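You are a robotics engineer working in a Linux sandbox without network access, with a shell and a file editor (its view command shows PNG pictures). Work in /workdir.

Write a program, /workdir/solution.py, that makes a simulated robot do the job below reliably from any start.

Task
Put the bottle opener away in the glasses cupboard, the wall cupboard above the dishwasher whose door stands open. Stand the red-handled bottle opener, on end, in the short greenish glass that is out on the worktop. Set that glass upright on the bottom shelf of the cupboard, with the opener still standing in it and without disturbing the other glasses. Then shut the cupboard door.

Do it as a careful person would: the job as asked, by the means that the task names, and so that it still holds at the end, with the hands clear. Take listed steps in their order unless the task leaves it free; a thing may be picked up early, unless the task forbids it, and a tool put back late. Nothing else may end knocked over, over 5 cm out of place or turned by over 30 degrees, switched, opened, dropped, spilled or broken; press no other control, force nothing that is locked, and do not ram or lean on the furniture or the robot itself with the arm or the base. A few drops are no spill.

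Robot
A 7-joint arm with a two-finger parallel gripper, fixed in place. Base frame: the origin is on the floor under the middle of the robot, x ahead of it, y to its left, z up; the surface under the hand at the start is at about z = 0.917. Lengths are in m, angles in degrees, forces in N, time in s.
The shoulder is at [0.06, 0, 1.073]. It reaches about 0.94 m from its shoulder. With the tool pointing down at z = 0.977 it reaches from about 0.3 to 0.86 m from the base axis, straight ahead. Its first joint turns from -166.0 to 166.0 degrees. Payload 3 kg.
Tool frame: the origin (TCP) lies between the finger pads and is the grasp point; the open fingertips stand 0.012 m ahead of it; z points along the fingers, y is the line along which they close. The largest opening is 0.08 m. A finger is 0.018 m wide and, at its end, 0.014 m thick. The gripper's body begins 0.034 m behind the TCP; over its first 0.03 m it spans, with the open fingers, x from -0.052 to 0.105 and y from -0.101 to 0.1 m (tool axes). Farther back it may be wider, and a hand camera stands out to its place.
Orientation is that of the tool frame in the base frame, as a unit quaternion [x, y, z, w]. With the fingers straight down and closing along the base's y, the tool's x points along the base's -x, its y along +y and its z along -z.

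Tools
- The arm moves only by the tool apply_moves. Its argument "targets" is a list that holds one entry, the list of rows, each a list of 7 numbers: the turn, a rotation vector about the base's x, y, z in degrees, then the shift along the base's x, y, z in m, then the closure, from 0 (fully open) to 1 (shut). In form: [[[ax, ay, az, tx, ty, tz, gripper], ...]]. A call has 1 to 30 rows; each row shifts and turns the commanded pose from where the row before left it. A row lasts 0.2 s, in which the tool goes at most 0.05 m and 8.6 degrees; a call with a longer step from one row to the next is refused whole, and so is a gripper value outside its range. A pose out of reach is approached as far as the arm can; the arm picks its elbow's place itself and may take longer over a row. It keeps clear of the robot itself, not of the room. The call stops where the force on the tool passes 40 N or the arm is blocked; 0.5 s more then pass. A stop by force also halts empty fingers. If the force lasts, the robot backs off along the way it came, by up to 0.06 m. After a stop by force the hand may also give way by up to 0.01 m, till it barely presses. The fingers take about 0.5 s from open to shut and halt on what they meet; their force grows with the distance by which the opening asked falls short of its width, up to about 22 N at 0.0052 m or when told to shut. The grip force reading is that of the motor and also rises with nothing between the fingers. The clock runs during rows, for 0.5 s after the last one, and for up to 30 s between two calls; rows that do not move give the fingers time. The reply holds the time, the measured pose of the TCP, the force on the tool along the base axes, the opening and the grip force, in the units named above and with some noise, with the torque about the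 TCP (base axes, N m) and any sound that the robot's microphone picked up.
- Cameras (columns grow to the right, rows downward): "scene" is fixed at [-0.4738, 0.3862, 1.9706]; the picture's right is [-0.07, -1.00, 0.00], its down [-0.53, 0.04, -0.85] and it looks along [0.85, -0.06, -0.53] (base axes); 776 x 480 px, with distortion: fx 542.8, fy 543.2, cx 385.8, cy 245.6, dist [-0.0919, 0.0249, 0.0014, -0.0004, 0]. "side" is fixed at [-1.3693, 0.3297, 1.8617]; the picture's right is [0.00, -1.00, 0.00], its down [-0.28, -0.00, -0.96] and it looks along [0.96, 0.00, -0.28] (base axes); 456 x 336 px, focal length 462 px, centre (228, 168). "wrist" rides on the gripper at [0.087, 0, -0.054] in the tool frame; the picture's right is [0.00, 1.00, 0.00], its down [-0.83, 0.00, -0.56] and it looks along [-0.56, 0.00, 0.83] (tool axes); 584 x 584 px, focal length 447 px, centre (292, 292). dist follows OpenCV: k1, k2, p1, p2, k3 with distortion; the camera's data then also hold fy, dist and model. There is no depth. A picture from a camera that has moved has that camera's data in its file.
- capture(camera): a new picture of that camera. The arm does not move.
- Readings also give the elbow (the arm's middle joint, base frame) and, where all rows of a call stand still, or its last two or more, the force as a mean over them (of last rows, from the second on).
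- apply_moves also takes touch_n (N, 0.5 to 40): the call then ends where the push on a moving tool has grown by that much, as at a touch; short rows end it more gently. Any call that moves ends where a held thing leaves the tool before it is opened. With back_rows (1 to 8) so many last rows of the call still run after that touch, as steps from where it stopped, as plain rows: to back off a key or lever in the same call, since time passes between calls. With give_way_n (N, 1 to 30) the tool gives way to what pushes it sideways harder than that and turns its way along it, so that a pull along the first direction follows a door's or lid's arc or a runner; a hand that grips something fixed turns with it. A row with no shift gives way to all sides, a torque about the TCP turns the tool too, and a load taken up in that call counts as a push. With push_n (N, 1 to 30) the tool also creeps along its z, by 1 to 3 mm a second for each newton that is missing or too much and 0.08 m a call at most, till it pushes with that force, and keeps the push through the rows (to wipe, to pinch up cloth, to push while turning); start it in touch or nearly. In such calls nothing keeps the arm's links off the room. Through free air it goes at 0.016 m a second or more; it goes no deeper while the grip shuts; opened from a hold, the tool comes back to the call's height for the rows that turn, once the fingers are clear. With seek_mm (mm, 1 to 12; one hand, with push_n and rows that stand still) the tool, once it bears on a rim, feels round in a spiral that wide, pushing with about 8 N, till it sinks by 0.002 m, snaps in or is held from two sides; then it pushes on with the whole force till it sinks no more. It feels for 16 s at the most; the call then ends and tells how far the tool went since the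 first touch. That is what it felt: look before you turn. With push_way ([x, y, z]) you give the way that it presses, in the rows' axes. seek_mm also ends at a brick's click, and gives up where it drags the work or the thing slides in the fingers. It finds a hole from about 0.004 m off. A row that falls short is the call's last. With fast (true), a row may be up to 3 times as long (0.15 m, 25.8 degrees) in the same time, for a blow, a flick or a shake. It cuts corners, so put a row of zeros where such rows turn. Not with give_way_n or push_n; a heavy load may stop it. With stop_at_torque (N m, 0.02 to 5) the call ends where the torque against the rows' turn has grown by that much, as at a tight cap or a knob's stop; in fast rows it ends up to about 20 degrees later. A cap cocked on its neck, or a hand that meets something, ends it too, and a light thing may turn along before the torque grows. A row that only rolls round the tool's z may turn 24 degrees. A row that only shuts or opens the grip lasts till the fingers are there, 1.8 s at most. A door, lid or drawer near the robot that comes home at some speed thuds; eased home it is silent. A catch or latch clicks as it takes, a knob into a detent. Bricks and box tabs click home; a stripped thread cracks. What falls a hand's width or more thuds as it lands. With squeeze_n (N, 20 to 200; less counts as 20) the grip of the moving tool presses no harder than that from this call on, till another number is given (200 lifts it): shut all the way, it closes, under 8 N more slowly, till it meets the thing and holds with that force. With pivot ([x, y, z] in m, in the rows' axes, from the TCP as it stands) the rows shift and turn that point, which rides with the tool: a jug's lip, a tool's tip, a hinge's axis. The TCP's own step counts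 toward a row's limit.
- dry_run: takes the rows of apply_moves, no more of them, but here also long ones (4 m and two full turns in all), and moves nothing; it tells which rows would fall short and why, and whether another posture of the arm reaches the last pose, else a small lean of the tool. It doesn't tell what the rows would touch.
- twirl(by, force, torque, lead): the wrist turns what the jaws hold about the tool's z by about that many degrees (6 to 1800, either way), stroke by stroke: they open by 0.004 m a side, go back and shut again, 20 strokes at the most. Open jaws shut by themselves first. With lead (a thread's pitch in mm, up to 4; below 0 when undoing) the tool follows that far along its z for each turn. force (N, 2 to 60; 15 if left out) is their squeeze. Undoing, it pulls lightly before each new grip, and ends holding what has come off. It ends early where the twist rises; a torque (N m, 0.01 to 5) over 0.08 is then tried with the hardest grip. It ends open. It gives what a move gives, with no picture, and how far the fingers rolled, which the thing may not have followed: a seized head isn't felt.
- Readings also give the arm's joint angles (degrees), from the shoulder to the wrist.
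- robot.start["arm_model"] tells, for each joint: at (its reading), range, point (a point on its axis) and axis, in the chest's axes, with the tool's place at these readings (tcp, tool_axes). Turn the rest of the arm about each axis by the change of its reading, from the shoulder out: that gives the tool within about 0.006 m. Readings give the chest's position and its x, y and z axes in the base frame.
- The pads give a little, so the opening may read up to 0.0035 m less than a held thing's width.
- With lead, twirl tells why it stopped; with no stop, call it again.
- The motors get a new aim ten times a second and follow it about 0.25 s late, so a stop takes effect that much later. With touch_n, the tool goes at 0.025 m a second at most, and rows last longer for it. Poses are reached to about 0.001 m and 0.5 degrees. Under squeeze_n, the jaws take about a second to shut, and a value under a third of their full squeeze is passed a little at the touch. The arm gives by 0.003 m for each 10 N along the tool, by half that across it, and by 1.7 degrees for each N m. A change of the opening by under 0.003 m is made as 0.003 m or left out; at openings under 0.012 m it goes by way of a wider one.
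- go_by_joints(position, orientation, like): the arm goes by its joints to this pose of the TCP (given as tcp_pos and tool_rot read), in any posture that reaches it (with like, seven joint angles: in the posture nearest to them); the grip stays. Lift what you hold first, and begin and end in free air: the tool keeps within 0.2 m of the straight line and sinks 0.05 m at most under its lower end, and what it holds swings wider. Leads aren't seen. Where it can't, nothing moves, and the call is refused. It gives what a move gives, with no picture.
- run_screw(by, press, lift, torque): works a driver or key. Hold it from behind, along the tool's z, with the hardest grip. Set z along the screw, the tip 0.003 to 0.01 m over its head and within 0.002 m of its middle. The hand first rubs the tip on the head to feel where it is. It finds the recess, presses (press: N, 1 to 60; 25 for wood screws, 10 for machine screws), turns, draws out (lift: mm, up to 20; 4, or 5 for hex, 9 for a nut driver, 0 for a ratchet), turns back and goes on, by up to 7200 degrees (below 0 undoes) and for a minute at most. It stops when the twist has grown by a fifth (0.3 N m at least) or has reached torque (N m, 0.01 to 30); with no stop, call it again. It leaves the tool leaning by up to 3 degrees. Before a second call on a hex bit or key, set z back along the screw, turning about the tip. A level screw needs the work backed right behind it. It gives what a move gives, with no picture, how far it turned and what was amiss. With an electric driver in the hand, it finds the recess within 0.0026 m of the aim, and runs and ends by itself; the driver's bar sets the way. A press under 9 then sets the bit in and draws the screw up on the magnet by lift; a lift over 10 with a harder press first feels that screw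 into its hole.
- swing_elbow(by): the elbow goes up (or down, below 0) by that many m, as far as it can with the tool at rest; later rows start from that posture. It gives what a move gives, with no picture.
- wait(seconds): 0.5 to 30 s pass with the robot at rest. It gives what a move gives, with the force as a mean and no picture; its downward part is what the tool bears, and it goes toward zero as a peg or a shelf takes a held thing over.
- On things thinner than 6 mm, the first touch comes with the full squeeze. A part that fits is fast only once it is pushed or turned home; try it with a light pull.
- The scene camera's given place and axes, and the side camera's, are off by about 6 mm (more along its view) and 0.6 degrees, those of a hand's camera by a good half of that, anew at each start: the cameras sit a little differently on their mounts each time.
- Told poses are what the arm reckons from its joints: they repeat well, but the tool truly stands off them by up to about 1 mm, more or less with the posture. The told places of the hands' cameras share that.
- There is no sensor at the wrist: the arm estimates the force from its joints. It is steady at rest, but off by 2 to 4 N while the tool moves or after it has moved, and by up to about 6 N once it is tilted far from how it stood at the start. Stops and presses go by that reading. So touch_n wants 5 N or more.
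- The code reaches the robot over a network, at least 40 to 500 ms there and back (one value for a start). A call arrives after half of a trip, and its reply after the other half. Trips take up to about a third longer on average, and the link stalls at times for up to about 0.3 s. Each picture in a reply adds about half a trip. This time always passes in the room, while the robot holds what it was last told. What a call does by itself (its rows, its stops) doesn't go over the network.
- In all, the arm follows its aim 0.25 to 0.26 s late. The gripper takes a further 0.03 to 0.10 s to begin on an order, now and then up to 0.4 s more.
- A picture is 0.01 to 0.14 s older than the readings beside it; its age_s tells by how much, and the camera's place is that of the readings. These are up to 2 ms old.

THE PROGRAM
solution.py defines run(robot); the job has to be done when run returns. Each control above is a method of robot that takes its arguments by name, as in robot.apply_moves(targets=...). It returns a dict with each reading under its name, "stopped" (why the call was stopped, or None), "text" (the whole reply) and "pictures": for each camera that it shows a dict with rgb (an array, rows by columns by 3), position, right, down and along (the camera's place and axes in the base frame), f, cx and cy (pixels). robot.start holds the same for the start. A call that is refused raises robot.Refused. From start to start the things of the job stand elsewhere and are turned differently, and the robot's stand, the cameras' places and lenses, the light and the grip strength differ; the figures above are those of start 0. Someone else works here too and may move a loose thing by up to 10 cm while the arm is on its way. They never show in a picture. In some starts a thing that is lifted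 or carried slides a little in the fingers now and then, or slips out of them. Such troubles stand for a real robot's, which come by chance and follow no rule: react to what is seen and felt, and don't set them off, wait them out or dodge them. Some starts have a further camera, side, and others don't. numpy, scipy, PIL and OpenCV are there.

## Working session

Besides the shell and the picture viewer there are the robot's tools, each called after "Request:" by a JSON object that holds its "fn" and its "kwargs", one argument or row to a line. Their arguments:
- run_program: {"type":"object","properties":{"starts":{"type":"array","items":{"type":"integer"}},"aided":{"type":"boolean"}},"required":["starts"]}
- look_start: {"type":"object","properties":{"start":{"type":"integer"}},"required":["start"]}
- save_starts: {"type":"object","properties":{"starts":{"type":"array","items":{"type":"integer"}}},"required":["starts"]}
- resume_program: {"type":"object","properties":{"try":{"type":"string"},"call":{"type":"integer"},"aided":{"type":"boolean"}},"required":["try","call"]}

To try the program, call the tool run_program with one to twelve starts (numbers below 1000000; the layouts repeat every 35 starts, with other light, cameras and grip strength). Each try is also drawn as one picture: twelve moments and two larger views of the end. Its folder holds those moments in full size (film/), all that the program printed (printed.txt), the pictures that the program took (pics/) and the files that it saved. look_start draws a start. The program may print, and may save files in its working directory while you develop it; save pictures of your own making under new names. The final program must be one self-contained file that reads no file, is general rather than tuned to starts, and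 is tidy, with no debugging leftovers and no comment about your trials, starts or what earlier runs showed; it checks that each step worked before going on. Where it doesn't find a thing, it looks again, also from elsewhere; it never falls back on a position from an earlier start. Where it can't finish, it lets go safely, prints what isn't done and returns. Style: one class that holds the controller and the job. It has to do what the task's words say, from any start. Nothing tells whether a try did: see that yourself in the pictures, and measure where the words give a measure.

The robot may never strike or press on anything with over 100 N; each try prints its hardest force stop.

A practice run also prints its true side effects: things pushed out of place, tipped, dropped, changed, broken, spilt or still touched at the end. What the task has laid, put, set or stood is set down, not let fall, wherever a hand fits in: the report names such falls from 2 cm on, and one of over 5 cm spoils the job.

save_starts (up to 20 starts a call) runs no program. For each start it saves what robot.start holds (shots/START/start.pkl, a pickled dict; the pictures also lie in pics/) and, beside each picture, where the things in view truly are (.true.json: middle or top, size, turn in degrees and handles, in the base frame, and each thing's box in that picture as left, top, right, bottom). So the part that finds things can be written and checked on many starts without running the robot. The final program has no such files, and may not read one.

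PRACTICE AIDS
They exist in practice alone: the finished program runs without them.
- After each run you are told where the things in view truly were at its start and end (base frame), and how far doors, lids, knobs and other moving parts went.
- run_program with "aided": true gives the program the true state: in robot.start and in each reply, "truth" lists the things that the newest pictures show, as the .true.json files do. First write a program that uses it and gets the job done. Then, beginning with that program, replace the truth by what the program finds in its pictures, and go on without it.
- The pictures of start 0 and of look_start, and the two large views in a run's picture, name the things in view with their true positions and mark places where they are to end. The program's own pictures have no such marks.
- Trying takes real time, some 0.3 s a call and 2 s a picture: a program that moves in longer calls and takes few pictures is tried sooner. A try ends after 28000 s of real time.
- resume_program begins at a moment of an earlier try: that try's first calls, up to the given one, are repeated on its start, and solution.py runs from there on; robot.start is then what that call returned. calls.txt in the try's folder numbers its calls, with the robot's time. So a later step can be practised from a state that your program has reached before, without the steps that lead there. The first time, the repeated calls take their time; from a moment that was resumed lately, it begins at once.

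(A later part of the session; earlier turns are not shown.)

```bash
cd /workdir; cat src/50_job.py
```

```text
    # ---- The opener

    def pick_opener(self):
        """Take the opener near its butt; where there is no room for that, move it first."""
        along, flip, slant, roll = grid((0, 0.025, 0.05), (0, 180), (20, 12, 4, -3, -18), (0, -12, 12))
        awkward = (along > 0) | (flip > 0) | (slant < -3)

        def plan():
            middle, way = self.opener
            grasps = aim(middle + along[:, None] * way + 0.005 * UP, azimuth_of(-way) + flip,
                         90 + slant, roll)
            return ([(shifted(grasps, 0.065 * UP), self.room(), finger_balls(0.08)),
                     (grasps, self.room("opener"), [])],
                    (20 - slant) / 4 + np.abs(roll) / 4 + 30 * awkward)

        self.find_opener()
        hover, grasp = self.home_in(plan, self.find_opener, "the opener")
        self.set_fingers(0.36)
        self.glide(shifted(grasp, 0.05 * UP))
        self.creep(shifted(grasp, 0.008 * UP))
        if self.glide(grasp, 0.002, touch=6):
            self.glide(shifted(self.tool, 0.002 * UP))
        if not 0.008 < self.set_fingers(0.5, 0.6, 0.7, 0.8, 1, 1, 1) < 0.03:
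            raise Setback("the fingers missed the opener")
        middle, way = self.opener
        to_tool = np.linalg.inv(self.tool)
        self.grip = apply(to_tool, middle) * (1, 0, 1), unit(to_tool[:3, :3] @ way * (1, 0, 1))
        self.opener = None
        self.glide(shifted(grasp, 0.085 * UP), 0.008)

    def lay_opener(self):
        """Lay the opener down on a free part of the worktop."""
        middle, way = self.grip
        x, y, azimuth = grid((-0.14, -0.04), (-0.45, -0.35, -0.25, -0.15), range(0, 360, 30))
        downs = aim(place(x, y, OPENER_AXIS), azimuth, 90 - np.degrees(np.arctan(way[2] / way[0])))
        downs = shifted(downs, -downs[:, :3, :3] @ middle)
        room = distance_to(place(x, y, WORKTOP + 0.05), self.room("opener")[len(FURNITURE):])
        number = self.go([(shifted(downs, 0.06 * UP), self.room(), self.hand), (downs, self.room(), [])],
                         np.maximum(0.2 - room, 0) * 100, "a free part of the worktop")
        self.glide(shifted(downs[number], 0.03 * UP))
        if not self.set_down(downs[number]):
            self.set_down(shifted(self.tool, -0.02 * UP))
        self.opener = apply(self.tool, middle), self.tool[:3, :3] @ way
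        self.set_fingers(0.7, 0.6, 0.5, 0.36)
        self.glide(shifted(self.tool, 0.03 * UP))
        self.release()
        self.draw_back(0, 0.04)

    def stand_opener(self):
        """Lower the opener head first into the glass, leaning away from the hand, and let go."""
        carry = azimuth_of(self.plan_carry()[0][:3, 2])
        azimuth, lean = grid(range(-100, 101, 10), (13, 20))
        back = -heading(azimuth)

        def plan():
            middle, way = self.grip
            tips = self.glass + GLASS_FLOOR * UP + back * lean[:, None] * 0.0005
            downs = aim(tips, azimuth, np.degrees(np.arctan2(way[2], -way[0])) + lean)
            downs = shifted(downs, -downs[:, :3, :3] @ (middle + OPENER_TIP * way))
            overs = shifted(downs, (GLASS_HEIGHT + 0.015) * UP)
            return ([(shifted(overs, 0.115 * back), self.room(), self.hand),
                     (overs, self.room("glass"), self.hand), (downs, self.room(), []),
                     (shifted(downs, 0.07 * back + 0.04 * UP), self.room(), [])],
                    np.abs(wrap(azimuth - carry)) / 25 + (lean - 13) / 3)

        def look():
            self.check_grip()
            self.find_glass()

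        _, over, down, away = self.home_in(plan, look, "the glass")
        self.glide(over)
        self.glide(shifted(down, 0.07 * UP))
        if not self.set_down(down):
            self.glide(over)
            raise Setback("the opener did not come to rest in the glass")
        self.release()
        self.glide(away, 0.01)

    # ---- The glass

    def plan_carry(self):
        """The glass's grasp, the postures from before it to over the shelf, and its pose there."""
        x, y, azimuth, pitch = grid((0.092, 0.082, 0.068, 0.055, 0.045, 0.037),
                                    np.arange(-0.47, -0.385, 0.01), (-10, 0, 10, 20, 30), (8, 14, 20, 26))
        room, fingers = self.room("inside", "glass", "opener"), finger_balls(0.066)
        spots = side_grasp(place(x, y, SHELF), azimuth, pitch)
        overs = shifted(spots, LIFT * UP)
        postures, which = self.postures_for(overs, count=9000)
        downs, reached = self.solve(postures, spots[which])
        cost = self.strain(downs, self.clearance(downs, room, finger_balls(0.08)))
        cost += self.strain(postures, self.clearance(postures, room, []))
        cost += ((0.092 - x) / 0.002 + np.abs(y + 0.45) / 0.005 + np.abs(pitch - 14) / 6)[which]
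        taken = distance_to(place(x, y, SHELF + 0.07), room) < GLASS_RADIUS + 0.015
        cost[~reached | taken[which] & (x[which] > 0.06)] = np.inf

        fronts = shifted(overs, -heading(azimuth) * ((x + 0.12) / np.cos(np.radians(azimuth)))[:, None])
        lows = aim(place(-0.125, self.rng.uniform(-0.55, -0.35, len(x)), 1.06), azimuth, pitch)
        lifts = aim(self.glass + (GRIP_HEIGHT + 0.035) * UP, azimuth, pitch)
        poses = [pose for a, b, count in ((overs, fronts, 4), (fronts, lows, 5), (lows, lifts, 4))
                 for pose in np.linspace(a, b, count + 1)[1:]] + [shifted(lifts, -0.035 * UP)]
        stations = [(pose, lambda q: self.clearance(q, room, fingers)) for pose in poses]
        paths, which, cost = self.trace(postures, which, cost, stations, "tilt")

        grasps = link_frames(self.base, paths[:, -1])[:, -1]
        azimuths = azimuth_of(grasps[:, :3, 2])
        hovers, reached = self.solve(paths[:, -1], shifted(grasps, 0.03 * UP - 0.09 * heading(azimuths)))
        cost += self.strain(hovers, self.clearance(hovers, room, finger_balls(0.08)))
        cost += (self.travel(hovers, paths[:, -1]) / 30) ** 2 + np.where(reached, 0, np.inf)
        if self.lean is not None:
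            cost += (np.maximum(np.abs(wrap(azimuths - self.lean)) - 60, 0) / 15) ** 2
        best = cost.argmin()
        if not np.isfinite(cost[best]):
            raise Setback("the arm cannot reach the glass")
        return grasps[best], np.vstack([hovers[best], paths[best, -2::-1]]), spots[which[best]]

    def shelve_glass(self):
        """Take the glass from the side, carry it upright to the shelf and set it down."""
        for _ in range(4):
            grasp, way, spot = self.plan_carry()
            planned = self.glass
            self.follow(self.route(way[:1])[0])
            self.find_glass()
            if self.lean is None:
                raise Setback("the opener is not in the glass")
            if (np.linalg.norm(self.glass - planned) < 0.02
                    and self.travel(self.posture, way[0]) < 20):
                break
        else:
            raise Setback("the glass does not stay in its place")
        self.take_glass(azimuth_of(grasp[:3, 2]), np.degrees(np.arcsin(-grasp[2, 2])))
        foot = apply(np.linalg.inv(self.tool), self.glass)
        self.glide(shifted(self.tool, 0.035 * UP), 0.007)
        self.glass = None
        for number, posture in enumerate(way[2:], 2):
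            self.way_back.append(self.posture)
            self.follow([posture])
            if self.state["width"] < 0.05:
                raise Setback("the glass slipped out of the fingers")
            if number == len(way) - 5:
                self.check_glass(foot)
        if not self.set_down(spot):
            raise Setback("the glass did not come to rest on the shelf")
        self.glass = place(*apply(self.tool, foot)[:2], SHELF)
        self.release()
        self.draw_back(0.06, 0.004)
        self.draw_back(0.08, 0.02)

    def take_glass(self, azimuth, pitch):
        grasp = side_grasp(self.glass, azimuth, pitch)
        self.glide(shifted(grasp, -0.06 * heading(azimuth)), 0.01)
        for _ in range(3):
            self.glide(grasp, 0.006)
            if not self.see_glass(self.picture(), self.glass, 0.02):
                raise Setback("the glass is not between the fingers")
            grasp = side_grasp(self.glass, azimuth, pitch)
            if alike(self.tool, grasp, 0.0035, 3):
                break
        if not 0.06 < self.set_fingers(0.08, 0.16, 0.24, 0.32, 0.5, 1, 1) < 0.075:
            raise Setback("the fingers missed the glass")
        self.way_back = []

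    def check_glass(self, foot):
        """Make sure that the glass has not slid far in the fingers and still holds the opener."""
        picture, foot = self.picture(), apply(self.tool, foot)
        feet = [foot - sag * UP for sag in np.arange(0, 0.025, 0.002)]
        score, rim = max((find_rims(picture, f + GLASS_HEIGHT * UP, 0.008, GLASS_RADIUS - 0.001, 0.4)[0]
                          for f in feet), key=lambda found: found[0])
        seen = rim - GLASS_HEIGHT * UP
        if score < 0.15 or foot[2] - seen[2] > LIFT / 2:
            raise Setback("the glass has slid in the fingers")
        if find_standing_opener(picture, seen)[0] < 0.55:
            raise Setback("the opener is no longer in the glass")

    def return_glass(self):
        """Take the glass back the way it came and set it down on the worktop."""
        while self.way_back:
            self.follow(self.way_back[-1:])
            self.way_back.pop()
        self.set_down(shifted(self.tool, (WORKTOP + GRIP_HEIGHT - self.tool[2, 3]) * UP))
        self.glass = place(*self.tool[:2, 3], WORKTOP)
        self.release()
        self.draw_back(0.09, 0.01)

    def check_shelf(self):
        """Make sure that the glass stands on the shelf with the opener in it."""
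        picture = self.picture()
        for dips in ((30, 22), (38, 30), None):
            if self.see_glass(picture, self.glass, 0.05) and self.lean is not None:
                return
            if dips:
                picture = self.look_at(self.glass + GLASS_HEIGHT * UP, 0.26, dips, range(-20, 31, 10))
        raise Setback("the glass is not to be seen on the shelf with the opener in it")

    def push_glass_in(self):
        """Slide the glass farther in with the fingertips, which reach farther than the grip."""
        depth, height, pitch = grid((0.092, 0.084, 0.077), (0.024, 0.03, 0.036), (8, 14, 20, 26))
        ends = aim(place(depth - 0.045, self.glass[1], SHELF + height), 0, pitch)
        starts = shifted(ends, place(self.glass[0] - depth - 0.02, 0, 0))
        room = self.room("inside", "glass")
        self.set_fingers(1)
        number = self.go([(shifted(starts, (-0.05, 0, 0.02)), self.room(), self.hand),
                          (starts, room, self.hand), (ends, room, self.hand)],
                         (0.092 - depth) / 0.003 + height / 0.004, "the glass on the shelf")
        self.glide(starts[number])
        self.glide(ends[number], 0.003, touch=10)
        self.glass = place(depth[number], *self.glass[1:])
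        self.draw_back(0.11, 0.03)

    # ---- The door

    def push_door(self, force):
        """Push the door to with the shut fingertips near its handle, easing it home."""
        self.set_fingers(1)
        radius, height = grid((0.36, 0.42, 0.47), (1.368, 1.39))
        rest = self.room("door")

        def station(angle, off=0.016):
            door = boxes(DOOR_PARTS, door_pose(angle))
            points = apply(door_pose(angle), place(DOOR_FACE - off, -radius, height))
            return shifted(np.eye(4), points), lambda q: np.minimum(
                self.clearance(q, rest, self.hand) + 0.003, self.clearance(q, door, []) + 0.01)

        postures, which = self.postures_for(station(self.door, 0.056)[0], "place")
        cost = self.strain(postures, self.clearance(postures, self.room(), self.hand))
        cost += (0.47 - radius[which]) / 0.02 + self.travel(postures, self.posture) / 60
        angles = np.linspace(max(self.door, 1), 0, int(max(self.door, 1) / 5) + 2)
        paths, _, cost = self.trace(postures, which, cost, [station(a) for a in angles], "place", 1500)
        path = paths[cost.argmin()]
        self.follow(self.route(path[:1])[0])
        try:
            for self.door, posture in zip(angles, path[1:]):
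                if self.door > 14:
                    self.follow([posture])
                elif self.glide(link_frames(self.base, posture)[0, -1], 0.004, touch=force):
                    break
            else:
                self.glide(shifted(self.tool, (0.018, 0, 0)), 0.003, touch=force)
        finally:
            self.glide(shifted(self.tool, -0.06 * heading(-self.door)))

    def shut_door(self):
        for force in (12, 22, 32):
            self.push_door(force)
            self.find_door((0, 15, -15), (-30, -20, -40))
            if self.door < 1.2:
                return
        raise Setback("the door does not stay shut")

    # ---- The whole job

    def go_on(self):
        """Do what is left to do."""
        if self.door is None:
            self.calibrate_camera()
            self.find_kitchen_roughly()
        if self.tumblers is None:
            self.survey()
        if self.glass is None or self.glass[2] < SHELF:
            self.find_glass()
            while self.lean is None:
                self.undone = [STAND, SHELVE, SHUT]
                if not self.grip:
                    self.pick_opener()
                self.stand_opener()
                self.find_glass()
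                if self.lean is None:
                    raise Setback("the opener does not stand in the glass")
            self.undone = [SHELVE, SHUT]
            self.shelve_glass()
        if SHELVE in self.undone:
            self.check_shelf()
            if self.glass[0] < 0.074:
                self.push_glass_in()
                self.check_shelf()
            self.undone = [SHUT]
        self.shut_door()
        self.undone = []

    def let_go(self):
        """Put down whatever is held, and take the open hand away from it."""
        if self.grip and self.state["width"] > 0.008:
            self.lay_opener()
        elif self.way_back is not None and self.state["width"] > 0.05:
            self.return_glass()
        elif self.closure:
            self.release()

    def work(self):
        for _ in range(8):
            try:
                self.go_on()
                print("Done: the glass stands in the shut cupboard with the opener in it.")
                return
            except Setback as trouble:
                print(f"Setback: {trouble}.")
            try:
                self.let_go()
            except Setback as trouble:
                print(f"Setback: {trouble}.")
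        print("Not done:", "; ".join(self.undone) + ".")


def run(robot):
    Job(robot).work()
```

```bash
cd /workdir; cat devlog.py vlog.py pr.sh showlog.py t_edges.py mock.py t_plan.py build.sh src/90_dev.py
```

```text
import pickle,time,numpy as np
def truth_frame(t):
    dr=t['glasses cupboard door']; p=np.array(dr['pivot'][:2]); c=np.array(dr['centre'][:2])
    a=np.degrees(np.arctan2(*(c-p)[::-1]))-np.degrees(np.arctan2(0.611-0.753,0.278-0.533))-(62-dr['now'])
    yaw=np.radians(round(((a+180)%360-180)/5)*5)
    T=np.eye(4);T[:2,:2]=[[np.cos(yaw),-np.sin(yaw)],[np.sin(yaw),np.cos(yaw)]];T[:2,3]=p
    return np.linalg.inv(T)
class Logged:
    def __init__(s,robot):
        s.r=robot;s.start=robot.start;s.Refused=robot.Refused;s.things={};s.log=[];s.n=0;s.note('start',{},robot.start);s.t=time.time()
    def note(s,name,a,r):
        tr=r.get('truth') or []
        if isinstance(tr,dict): tr=tr.get('things',tr)
        for x in tr:
            if x['name']=='green glass' and x['centre'][2]>1.7: continue
            o=s.things.get(x['name'])
            if o and x['name'] in('bottle opener','green glass','glasses cupboard door') and (np.abs(np.subtract(o['centre'],x['centre'])).max()>0.002 or abs((o.get('tilt') or 0)-(x.get('tilt') or 0))>1) and (not .01<r.get('width',0)<.075 or x['name']=='green glass' and (r.get('width',1)<.03 or abs(o['tilt']-x['tilt'])>1)) and name!='capture':
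                print('   truth',s.n,x['name'],x['centre'],'tilt',x.get('tilt'),'yaw',x.get('yaw'),x.get('now',''))
            s.things[x['name']]=x
        s.log.append((s.n,name,a,r))
    def __getattr__(s,name):
        def f(**a):
            s.n+=1
            r=getattr(s.r,name)(**a)
            if name!='capture' and name!='dry_run':
                like=a.get('like'); dev=np.abs(np.subtract(like,r['joint angles'])).max() if like else 0
                snd=[l for l in r['text'].split('\n') if 'sound' in l or 'hear' in l]
                if r['stopped'] or dev>12 or snd or np.abs(r['force']).max()>8: print('  call',s.n,name,'t',r['time'],'stopped',r['stopped'],'dev %.1f'%dev,'F',r['force'],'w',r['width'],snd)
            if name=='capture' and 'tag' in s.__dict__: r['tag']=s.tag()
            s.note(name,a,r);return r
        return f
    def save(s):
        print('real time %.0f'%(time.time()-s.t));pickle.dump(s.log,open('log.pkl','wb'))

def instrument(G):
    """run() that logs all calls and prints what the vision finds beside the truth"""
    np.set_printoptions(precision=4,suppress=True,linewidth=200)
    Job=G['Job'];apply=G['apply'];unit=G['unit'];az=G['azimuth_of'];wrap=G['wrap']
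    def run(robot):
        import inspect
        robot=Logged(robot);aided='glasses cupboard door' in robot.things
        TB=truth_frame(robot.things) if aided else None
        job=Job(robot);mm=lambda v:(np.array(v)*1000).round(1)
        def tk(p): return apply(job.base,p)
        def opener():
            t=robot.things['bottle opener'];c=tk(t['centre']);w=unit(c-tk(t['handles'][0]));return c-w*.048,w
        def spy(name,show):
            f=G[name]
            def g(*a,**k):
                r=f(*a,**k)
                try: print('   ',robot.n,name,show(r,*a))
                except Exception as e: print('   ',robot.n,name,'?',repr(e))
                return r
            G[name]=g
        def rims(r,pic,middle,span,*a):
            s=[round(float(x[0]),2) for x in r[:3 if middle[2]!=1.364+.095 else 8]]
            if abs(middle[2]-1.459)<1e-6: return [(round(float(a),2),*b[:2].round(3).tolist()) for a,b in r[:7]]
            return (s,r[0][1].round(3),mm(r[0][1]-tk(robot.things['green glass']['centre'])-(0,0,.04)) if aided else '')
        def lying(r,*a):
            if not aided or r[1] is None: return r
            o,w=opener();return round(r[0],2),mm(r[1]-o),round(float(wrap(az(r[2])-az(w))),1)
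        def held(r,pic,m0,w0):
            if r[1] is None: return r
            ang=lambda w:round(float(np.degrees(np.arctan2(w[2],-w[0]))),1);out=[round(r[0],2),'was',mm(m0),ang(w0),'now',mm(r[1]),ang(r[2])]
            if aided: o,w=opener();I=np.linalg.inv(job.tool);out+=['true',mm(apply(I,o)),ang(I[:3,:3]@w)]
            return out
        spy('find_rims',rims);spy('find_lying_opener',lying);spy('find_held_opener',held)
        spy('find_standing_opener',lambda r,*a:(round(r[0],2),r[1],round(float(az(-opener()[1]))) if aided else ''))
        spy('search',lambda r,*a:r);spy('fit_kitchen',lambda r,*a:r)
        def trace(name,after=None):
            f=getattr(job,name)
            def g(*a,**k):
                if not after: print('>',robot.n,name,'t',job.state['time'])
                r=f(*a,**k)
                if after: print('<',robot.n,name,after(r,*a))
                return r
            setattr(job,name,g)
        def frame(*a):
            if not aided: return job.base[:2,3],az(job.base[:3,0]),job.door
            E=job.base@np.linalg.inv(TB);return 'err at shelf',mm(apply(E,(.05,-.45,0))-(.05,-.45,0))[:2],'yaw',az(E[:3,0]).round(2),'door',job.door
        for n in 'pick_opener lay_opener stand_opener shelve_glass return_glass check_shelf push_glass_in push_door let_go'.split(): trace(n)
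        trace('survey',frame);trace('find_kitchen_roughly',frame)
        trace('find_door',lambda *a:(job.door,robot.things['glasses cupboard door']['now'] if aided else ''))
        trace('set_down',lambda r,p:(r,mm(job.tool[:3,3]-p[:3,3])))
        trace('plan_carry',lambda r:('az',az(r[0][:3,2]).round(),'spot',r[2][:3,3].round(3),az(r[2][:3,2]).round(),'pitch',np.degrees(np.arcsin(-r[2][2,2])).round()))
        robot.tag=lambda:'/'.join(f.function for f in inspect.stack()[2:8] if f.function in dir(Job) and f.function not in('picture','work','go_on'))
        try: job.work()
        finally: robot.save()
    return run
"""pictures of a logged run, in the true kitchen frame with calibrated mount"""
import sys;sys.path.insert(0,'/workdir')
import mock,numpy as np,pickle,devlog,cv2,glob
from scipy.spatial.transform import Rotation
from mont import mont
np.set_printoptions(precision=4,suppress=True,linewidth=200)
S=mock.load()
def tool(d):
    T=S.shifted(np.eye(4),d['tcp_pos']);T[:3,:3]=Rotation.from_quat(d['tool_rot']).as_matrix();return T
class Run:
    def __init__(s,run):
        if not isinstance(run,str) or run.isdigit(): run=glob.glob('/workdir/runs/%03d_*'%int(run))[0]
        s.name=run;L=pickle.load(open(run+'/log.pkl','rb'));d=L[0][3];p=d['pictures']['wrist']
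        cam=np.linalg.inv(tool(d))@S.camera_pose(p);p=S.seen_from(cam,p)
        off,s.cal=S.search(lambda *v:S.edge_score(p,S.PAD_EDGES,S.shifted(np.eye(4),S.place(*v))),(.014,)*3,23)
        s.cam=S.shifted(cam,-off);s.off=off;th={};s.pics={};s.truth={};s.tool={};s.state={};s.tags={};s.tumblers=[]
        for n,name,a,r in L:
            for x in r.get('truth') or []:
                if x['name']=='green glass' and x['centre'][2]>1.7: continue
                th[x['name']]=x
                if x['name']=='water glass' and not any(np.linalg.norm(np.subtract(x['centre'],t))<.02 for t in s.tumblers): s.tumblers.append(x['centre'])
            if n==0: s.base=devlog.truth_frame(th)
            if 'tcp_pos' in r: d=r
            if 'wrist' in r['pictures']:
                s.tool[n]=s.base@tool(d);s.pics[n]=S.seen_from(s.tool[n]@s.cam,r['pictures']['wrist']);s.truth[n]=dict(th);s.state[n]=d;s.tags[n]=r.get('tag')
        s.tumblers=S.apply(s.base,s.tumblers)
    def glass(s,n): return S.apply(s.base,s.truth[n]['green glass']['centre'])
    def opener(s,n):
        t=s.truth[n]['bottle opener'];c=S.apply(s.base,t['centre']);h=S.apply(s.base,t['handles'][0]);w=S.unit(c-h);return c-w*.048,w
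    def tagged(s,t): return [n for n in s.pics if s.tags[n]==t]
def draw(pic,points,im=None,col=(0,255,0)):
    im=pic['rgb'].copy() if im is None else im
    for u in S.project(pic,np.reshape(points,(-1,3))): cv2.circle(im,tuple(int(v) for v in np.round(u)),1,col,-1)
    return im
def edge_points(E,pose=np.eye(4)): return S.apply(pose,np.vstack([np.linspace(a,b,20) for a,b,_,_ in E]))
sed 's/np\.float[0-9]*(\([^)]*\))/\1/g; s/array(\(\[[^]]*\]\))/\1/g; s/np\.\(True\|False\)_/\1/g; s/; the commanded pose.*got//; s/the force on the tool changed by as much as was asked/touch/; s/tilt None yaw None//' $1/printed.txt | cut -c1-${2:-190}
import pickle,sys,cv2,numpy as np
from mont import mont
def pics(run):
    L=pickle.load(open(f'{run}/log.pkl','rb'));out=[]
    for n,name,a,r in L:
        if name=='capture': out.append((n,list(r['pictures'].values())[0]))
    return out
if __name__=='__main__':
    run=sys.argv[1];sel=[int(x) for x in sys.argv[4:]]
    ims=[]
    for n,p in pics(run):
        if sel and n not in sel: continue
        im=p['rgb'].copy();cv2.putText(im,str(n),(5,30),0,1,(255,255,0),2);ims.append(im)
    mont(ims,int(sys.argv[2]),'v/log.png',float(sys.argv[3]))
"""offset of each model edge that fits best, per picture"""
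from vlog import *
def offs(pic,e,way,pose=np.eye(4),span=.04):
    d=np.arange(-span,span,.0005);sc=S.edge_score(pic,[e],pose@S.shifted(np.eye(4),d[:,None]*way));return d[sc.argmax()],sc.max()
if __name__=='__main__':
  ways=np.array([(1,0,0),(0,1,0),(0,1,0),(1,0,0),(1,0,0)],float)
  res=[[] for _ in ways]
  for r in sys.argv[1:]:
    R=Run(r)
    for n in list(R.pics)[1:7]:
        o=[offs(R.pics[n],e,w) for e,w in zip(S.KITCHEN_EDGES,ways)]
        print(r,n,' | '.join('%5.1f %.2f'%(a*1000,b) if b>.25 else ' '*10 for a,b in o))
        for k,(a,b) in enumerate(o):
            if b>.3: res[k].append(a*1000)
  print([np.median(x).round(1) if x else None for x in res])
"""kinematic stand-in for planning tests"""
import pickle,numpy as np,importlib.util,sys
from scipy.spatial.transform import Rotation
import truth
class Mock:
    class Refused(Exception): pass
    def __init__(s,S,start):
        s.S=S;s.start=pickle.load(open(f'/workdir/shots/{start}/start.pkl','rb'))
        t=truth.things(start);s.things=t;s.start['truth']=list(t.values())
        s.q=np.array(s.start['joint angles'],float);s.w=0.08;s.hist=[];s.calls=0
        s.k=S.Job(s);s.k.limits=np.array(s.start['arm_model']['range'],float);s.floor=0
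    def reply(s,stopped=None):
        T=s.S.link_frames(np.eye(4),s.q)[0,-1];s.calls+=1
        return {'stopped':stopped,'text':'','time':0,'tcp_pos':T[:3,3].tolist(),'tool_rot':Rotation.from_matrix(T[:3,:3]).as_quat().tolist(),'force':[0,0,0],'width':s.w,'joint angles':s.q.tolist(),'finger_force':0}
    def go_by_joints(s,position,orientation,like):
        for q in np.linspace(s.q,like,6)[1:]: s.hist.append(q)
        s.q=np.array(like);return s.reply()
    def apply_moves(s,targets,touch_n=None,**k):
        T=s.S.link_frames(np.eye(4),s.q)[0,-1];rows=targets[0]
        if touch_n:
            step=np.linalg.norm(rows[0][3:6]);rows=rows[:max(1,len(rows)-int(0.010/step))] if len(rows)*step>0.025 else rows
        for r in rows:
            T=T.copy();T[:3,:3]=Rotation.from_rotvec(np.radians(r[:3])).as_matrix()@T[:3,:3];T[:3,3]+=r[3:6]
            q,ok=s.k.solve(s.q[None],T[None]);s.q=q[0];s.hist.append(s.q);s.w=max(0.08*(1-r[6]),s.floor)
            if not ok[0]: print('   MOCK row falls short',s.q.round(),[f.function for f in __import__('inspect').stack()[2:7]]);break
        return s.reply('touch' if touch_n and len(rows)<len(targets[0]) else None)
    def capture(s,camera): return {'pictures':{camera:s.start['pictures'][camera]}}
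def load():
    sp=importlib.util.spec_from_file_location('sol','/workdir/solution.py');S=importlib.util.module_from_spec(sp);sp.loader.exec_module(S);return S
import sys;sys.path.insert(0,'/workdir')
import mock,numpy as np,devlog,time,inspect,truth,glob,json
np.set_printoptions(precision=3,suppress=True,linewidth=200)
S=mock.load()
class M(S.Job):
    def setup(s,start,seed):
        t=truth.things(start);s.TB=devlog.truth_frame(t);K=lambda p:S.apply(s.TB,p);s.notes=[]
        c=K(t['bottle opener']['centre']);w=S.unit((c-K(t['bottle opener']['handles'][0]))*(1,1,0));g=K(t['green glass']['centre'])
        if seed:
            r=np.random.default_rng(seed*100+start)
            while True:
                c2,g2=[p+S.heading(r.uniform(0,360))*r.uniform(0,.1) for p in (c,g)];w=S.heading(r.uniform(0,360))
                L=c2+np.linspace(-.07,.07,9)[:,None]*w
                if np.linalg.norm((L-g2)[:,:2],axis=1).min()>.07 and L[:,0].min()>-.28 and L[:,1].min()>-.6 and g2[0]>-.25 and -.56<g2[1]<-.06 and np.linalg.norm(g2[:2]-(.127,-.018))>.15: break
            c,g=c2,g2
        s.O=[S.place(*(c-w*.048)[:2],S.OPENER_AXIS),w];s.G=S.place(*g[:2],S.WORKTOP);s.L=None;s.D=62.
        s.T=[K(x['centre']) for f in glob.glob(f'shots/{start}/pics/*.true.json') for x in json.load(open(f))['things'] if x['name']=='water glass']
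    def calibrate_camera(s): pass
    def find_kitchen_roughly(s): s.base=s.TB;s.door=62.
    def picture(s): return None
    def see_glass(s,p,near,span):
        if s.glass is not None and s.glass[2]>1.2: s.G=s.glass
        s.glass=s.G;s.lean=s.L;return True
    def find_opener(s): s.opener=s.O
    def check_grip(s): pass
    def check_glass(s,f): pass
    def set_fingers(s,*c):
        who=inspect.stack()[1].function
        s.robot.floor={'pick_opener':.021,'take_glass':.067}.get(who,0) if c[-1]==1 else 0
        return super().set_fingers(*c)
    def set_down(s,pose): s.glide(pose,.003);return True
    def creep(s,g): s.glide(g)
    def glide(s,g,pace=.015,touch=None): return super().glide(g,pace)
    def lay_opener(s): super().lay_opener();s.O=s.opener;s.notes.append('LAID')
    def release(s):
        if inspect.stack()[1].function=='stand_opener':
            s.L=S.azimuth_of(s.tool[:3,2]);s.notes.append('lean %.0f pitch %.0f'%(s.L,np.degrees(np.arcsin(-s.tool[2,2]))))
        super().release()
    def push_glass_in(s): super().push_glass_in();s.notes.append('PUSHED to %.3f'%s.glass[0])
    def push_door(s,f): super().push_door(f);s.D=0.
    def take_glass(s,a,p): super().take_glass(a,p);s.notes.append('grasp %.0f %.0f'%(a,p))
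    def check_shelf(s): s.notes.append('at %s'%s.glass[:2]);super().check_shelf()
    def follow(s,way):
        for g in way:
            s.path+=s.travel(g,s.posture);super().follow([g])
for a in sys.argv[1:]:
    seed,start=([0]+[int(x) for x in a.split(':')])[-2:]
    m=mock.Mock(S,start);t=time.time();j=M(m);j.setup(start,seed);j.path=0
    S.search=lambda *a:(np.zeros(3),9)
    S.edge_score=lambda p,e,poses:np.ones(1) if len(poses)==1 else 1-np.abs(np.arange(-3,108,.25)-j.D)
    S.find_rims=lambda *a:[(1,p) for p in j.T]
    S.print=lambda *a:j.notes.append(' '.join(a)[:50] if not a[0].startswith('Done') else 'ok')
    j.work();print(a,'calls',m.calls,'path %.0f'%j.path,'t %.0f'%(time.time()-t),' | '.join(j.notes),flush=True)
cd /workdir; cat src/[1-8]*.py > solution.py; [ -n "$1" ] && cat src/90_$1.py >> solution.py; python3 -m py_compile solution.py


import sys; sys.path.insert(0, '/workdir')
import devlog
run = devlog.instrument(globals())
```

```bash
cd /workdir; bash pr.sh runs/007_start26 | head -120; ls runs/007_start26
```

```text
    0 search ([-0.0019, -0.0019, -0.0014], 3.8097615)
    0 fit_kitchen ([-0.71, -0.49, -1.25, 63.75], 0.41652885275906765)
< 0 find_kitchen_roughly ('err at shelf', [-26.,  -3.], 'yaw', -1.25, 'door', 63.75)
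    5 search ([-0.0264, -0.0006, -2.113 ], 3.033873)
< 8 find_door (58.25, 62.0)
    11 find_rims [(0.82, 0.083, -0.207), (0.81, 0.089, -0.304), (0.71, 0.211, -0.215), (0.64, 0.211, -0.314), (0.57, 0.211, -0.413), (0.18, 0.132, -0.251), (0.15, 0.015, -0.213)]
< 11 survey ('err at shelf', [ 0.4, -0.5], 'yaw', 0.86, 'door', 58.25)
    16 find_rims ([0.73, 0.21, 0.17], [-0.098, -0.333,  0.99 ], [ 1.4, -0.3,  0. ])
    16 find_standing_opener (0.0, None, -1)
> 16 pick_opener t 27.1
    17 find_lying_opener (0.93, [-0.2,  1.2,  1. ], 0.5)
    20 find_lying_opener (0.88, [ 0.2, -0.1,  1. ], -1.2)
> 26 stand_opener t 45.9
< 26 plan_carry ('az', -26.0, 'spot', [ 0.083, -0.45 ,  1.418], 0.0, 'pitch', 14.0)
Setback: the arm cannot reach the glass.
> 26 let_go t 45.9
> 26 lay_opener t 45.9
  call 31 apply_moves t 57.6 stopped stopped in row 13: touch dev 0.0 F [-0.6, -0.7, 0.9] w 0.0209 []
< 31 set_down (True, [ 0.6,  0. , -0.2])
    36 find_rims ([0.15, 0.12, 0.11], [-0.16 , -0.114,  0.99 ], [-60.6, 218.7,   0. ])
   truth 37 glasses cupboard door [0.423, 0.371, 1.705]  64.3
    40 find_rims ([0.76, 0.22, 0.18], [-0.1  , -0.333,  0.99 ], [-0.6, -0.3,  0. ])
    40 find_standing_opener (0.0, None, 32)
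> 40 pick_opener t 72.3
    41 find_lying_opener (0.92, [0.6, 0.6, 1. ], 0.7)
    47 find_lying_opener (0.92, [ 0.2, -1. ,  1. ], 0.6)
> 53 stand_opener t 98.0
< 53 plan_carry ('az', -26.0, 'spot', [ 0.083, -0.45 ,  1.418], 0.0, 'pitch', 14.0)
    59 find_held_opener [0.87, 'was', [ 1.8, -0. ,  4.9], 11.8, 'now', [4. , 0. , 5.7], 22.3, 'true', [1.9, 0.2, 5.5], 12.5]
    60 find_rims ([0.74, 0.2, 0.17], [-0.1  , -0.332,  0.99 ], [-0.6,  0.7,  0. ])
    62 find_held_opener [0.86, 'was', [4. , 0. , 5.7], 22.3, 'now', [3.3, 0. , 6.4], 22.3, 'true', [ 2.1, -0.5,  6.1], 11.0]
    63 find_rims ([0.74, 0.2, 0.17], [-0.1  , -0.332,  0.99 ], [-0.6,  0.7,  0. ])
   truth 66 green glass [0.582, 0.178, 0.95] tilt 0 yaw -68.0 
< 66 set_down (False, [-0. ,  0.4, -5.6])
Setback: the opener did not come to rest in the glass.
> 67 let_go t 126.8
> 67 lay_opener t 126.8
  call 72 apply_moves t 138.7 stopped stopped in row 13: touch dev 0.0 F [-0.5, 0.5, 1.1] w 0.0221 []
< 72 set_down (True, [ 0.6,  0.7, -3.3])
    77 find_rims ([0.13, 0.12, 0.1], [-0.126, -0.158,  0.99 ], [-23.6, 169.8,   0. ])
    81 find_rims ([0.78, 0.22, 0.18], [-0.102, -0.329,  0.99 ], [ 0.4, -1.2,  0. ])
    81 find_standing_opener (0.0, None, -152)
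> 81 pick_opener t 153.3
    82 find_lying_opener (0.91, [ 2.3, -0.2,  1.1], -3.1)
    86 find_lying_opener (0.9, [ 1.2, -0.2,  1.1], 0.4)
> 92 stand_opener t 172.8
< 92 plan_carry ('az', -8.0, 'spot', [ 0.083, -0.448,  1.418], -10.0, 'pitch', 14.0)
    98 find_held_opener [0.88, 'was', [ 1.9, -0. ,  5. ], 19.9, 'now', [1.9, 0. , 8. ], 28.9, 'true', [3. , 0.3, 5.5], 18.8]
    99 find_rims ([0.74, 0.22, 0.15], [-0.103, -0.327,  0.99 ], [-0.6,  0.8,  0. ])
   truth 102 green glass [0.581, 0.18, 0.95] tilt 0 yaw -68.0 
< 102 set_down (False, [ 0.3, -0.1, -5.1])
Setback: the opener did not come to rest in the glass.
> 103 let_go t 198.8
> 103 lay_opener t 198.8
< 109 set_down (False, [-0. ,  0.7, -3.7])
  call 110 apply_moves t 212.5 stopped stopped in row 2: touch dev 0.0 F [0.6, 0.5, 1.6] w 0.0221 []
  call 111 apply_moves t 213.8 stopped stopped in row 3: touch dev 0.0 F [-0.1, 0.1, 1.7] w 0.0221 []
  call 112 apply_moves t 215.1 stopped stopped in row 2: touch dev 0.0 F [0.7, -0.4, 1.2] w 0.0221 []
< 112 set_down (False, [ 0.3,  0. , 19.9])
    117 find_rims ([0.16, 0.1, 0.09], [-0.174, -0.164,  0.99 ], [-70.5, 161.8,   0. ])
    120 find_rims ([0.77, 0.21, 0.15], [-0.104, -0.327,  0.99 ], [-0.5, -1.2,  0. ])
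    120 find_standing_opener (0.0, None, -149)
> 120 pick_opener t 228.5
    121 find_lying_opener (0.95, [1.8, 0.8, 1. ], -3.3)
    125 find_lying_opener (0.91, [-0.5,  0.2,  1. ], -0.1)
> 131 stand_opener t 247.8
< 131 plan_carry ('az', -6.0, 'spot', [ 0.083, -0.45 ,  1.418], 0.0, 'pitch', 14.0)
    135 find_held_opener [0.91, 'was', [1.7, 0. , 5.6], 20.2, 'now', [1.7, 0. , 7.8], 29.2, 'true', [2.3, 1.3, 5.6], 19.8]
    136 find_rims ([0.74, 0.21, 0.16], [-0.103, -0.327,  0.99 ], [ 0.5, -1.2,  0. ])
< 139 set_down (False, [ 0.5,  0.2, -7.2])
Setback: the opener did not come to rest in the glass.
> 140 let_go t 269.4
> 140 lay_opener t 269.4
  call 145 apply_moves t 281.0 stopped stopped in row 13: touch dev 0.0 F [0.0, -0.7, 1.2] w 0.0219 []
< 145 set_down (True, [ 0.2, -0.2, -3.4])
    150 find_rims ([0.13, 0.11, 0.1], [-0.175, -0.168,  0.99 ], [-71.5, 157.8,   0. ])
    154 find_rims ([0.78, 0.22, 0.16], [-0.105, -0.326,  0.99 ], [-1.5, -0.2,  0. ])
    154 find_standing_opener (0.0, None, -151)
> 154 pick_opener t 295.1
    155 find_lying_opener (0.93, [ 1.8, -0.1,  1. ], -0.4)
    158 find_lying_opener (0.9, [ 0.7, -0.5,  1. ], 0.2)
> 164 stand_opener t 314.2
< 164 plan_carry ('az', -8.0, 'spot', [ 0.083, -0.45 ,  1.418], 0.0, 'pitch', 14.0)
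    169 find_held_opener [0.91, 'was', [1.4, 0. , 5.2], 20.0, 'now', [2.2, 0. , 7.5], 29.0, 'true', [2.9, 0.3, 6.3], 18.8]
    170 find_rims ([0.74, 0.2, 0.16], [-0.104, -0.326,  0.99 ], [-0.5, -0.2,  0. ])
< 173 set_down (False, [ 0.3, -0.1, -7.1])
Setback: the opener did not come to rest in the glass.
> 174 let_go t 339.0
> 174 lay_opener t 339.0
  call 180 apply_moves t 352.2 stopped stopped in row 13: touch dev 0.0 F [0.8, -0.7, 1.7] w 0.0219 []
< 180 set_down (True, [ 1. ,  0.2, -3.4])
    185 find_rims ([0.18, 0.11, 0.1], [-0.172, -0.165,  0.99 ], [-68.5, 160.8,   0. ])
    188 find_rims ([0.78, 0.22, 0.16], [-0.104, -0.326,  0.99 ], [-0.5, -0.2,  0. ])
    188 find_standing_opener (0.0, None, -150)
> 188 pick_opener t 365.5
    189 find_lying_opener (0.94, [3.2, 0.4, 1.1], -0.9)
    193 find_lying_opener (0.9, [ 1.4, -0.2,  1.1], 0.9)
> 199 stand_opener t 384.2
< 199 plan_carry ('az', -20.0, 'spot', [ 0.083, -0.448,  1.418], -10.0, 'pitch', 14.0)
    206 find_held_opener [0.9, 'was', [2. , 0. , 4.4], 20.1, 'now', [-1. ,  0. ,  8.9], 23.1, 'true', [ 3.6, -0.2,  5.3], 19.0]
    207 find_rims ([0.75, 0.2, 0.15], [-0.104, -0.325,  0.99 ], [-0.5,  0.8,  0. ])
< 210 set_down (False, [ 0.4, -0.5, -7.3])
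Setback: the opener did not come to rest in the glass.
> 211 let_go t 410.1
> 211 lay_opener t 410.1
  call 216 apply_moves t 421.3 stopped stopped in row 13: touch dev 0.0 F [1.0, -0.1, 1.5] w 0.0221 []
< 216 set_down (True, [ 0.4, -0.3, -3.3])
    221 find_rims ([0.12, 0.12, 0.1], [-0.119, -0.155,  0.99 ], [-15.5, 170.8,   0. ])
    224 find_rims ([0.79, 0.22, 0.17], [-0.104, -0.326,  0.99 ], [-0.5, -0.2,  0. ])
    224 find_standing_opener (0.0, None, -150)
> 224 pick_opener t 434.8
    225 find_lying_opener (0.94, [2.7, 0.7, 1.1], -2.2)
    229 find_lying_opener (0.91, [0.4, 0.5, 1.1], 0.6)
> 235 stand_opener t 454.0
< 235 plan_carry ('az', -8.0, 'spot', [ 0.083, -0.448,  1.418], -10.0, 'pitch', 14.0)
    241 find_held_opener [0.87, 'was', [2.4, 0. , 5.1], 20.2, 'now', [1.6, 0. , 7.3], 25.2, 'true', [2.5, 0.2, 5.9], 19.3]
    242 find_rims ([0.74, 0.2, 0.16], [-0.104, -0.325,  0.99 ], [-0.5,  0.8,  0. ])
< 245 set_down (False, [ 0.3, -0.9, -5.5])
Setback: the opener did not come to rest in the glass.
> 246 let_go t 478.5
calls.txt
film
film.png
log.pkl
pics
printed.txt
solution.py
```

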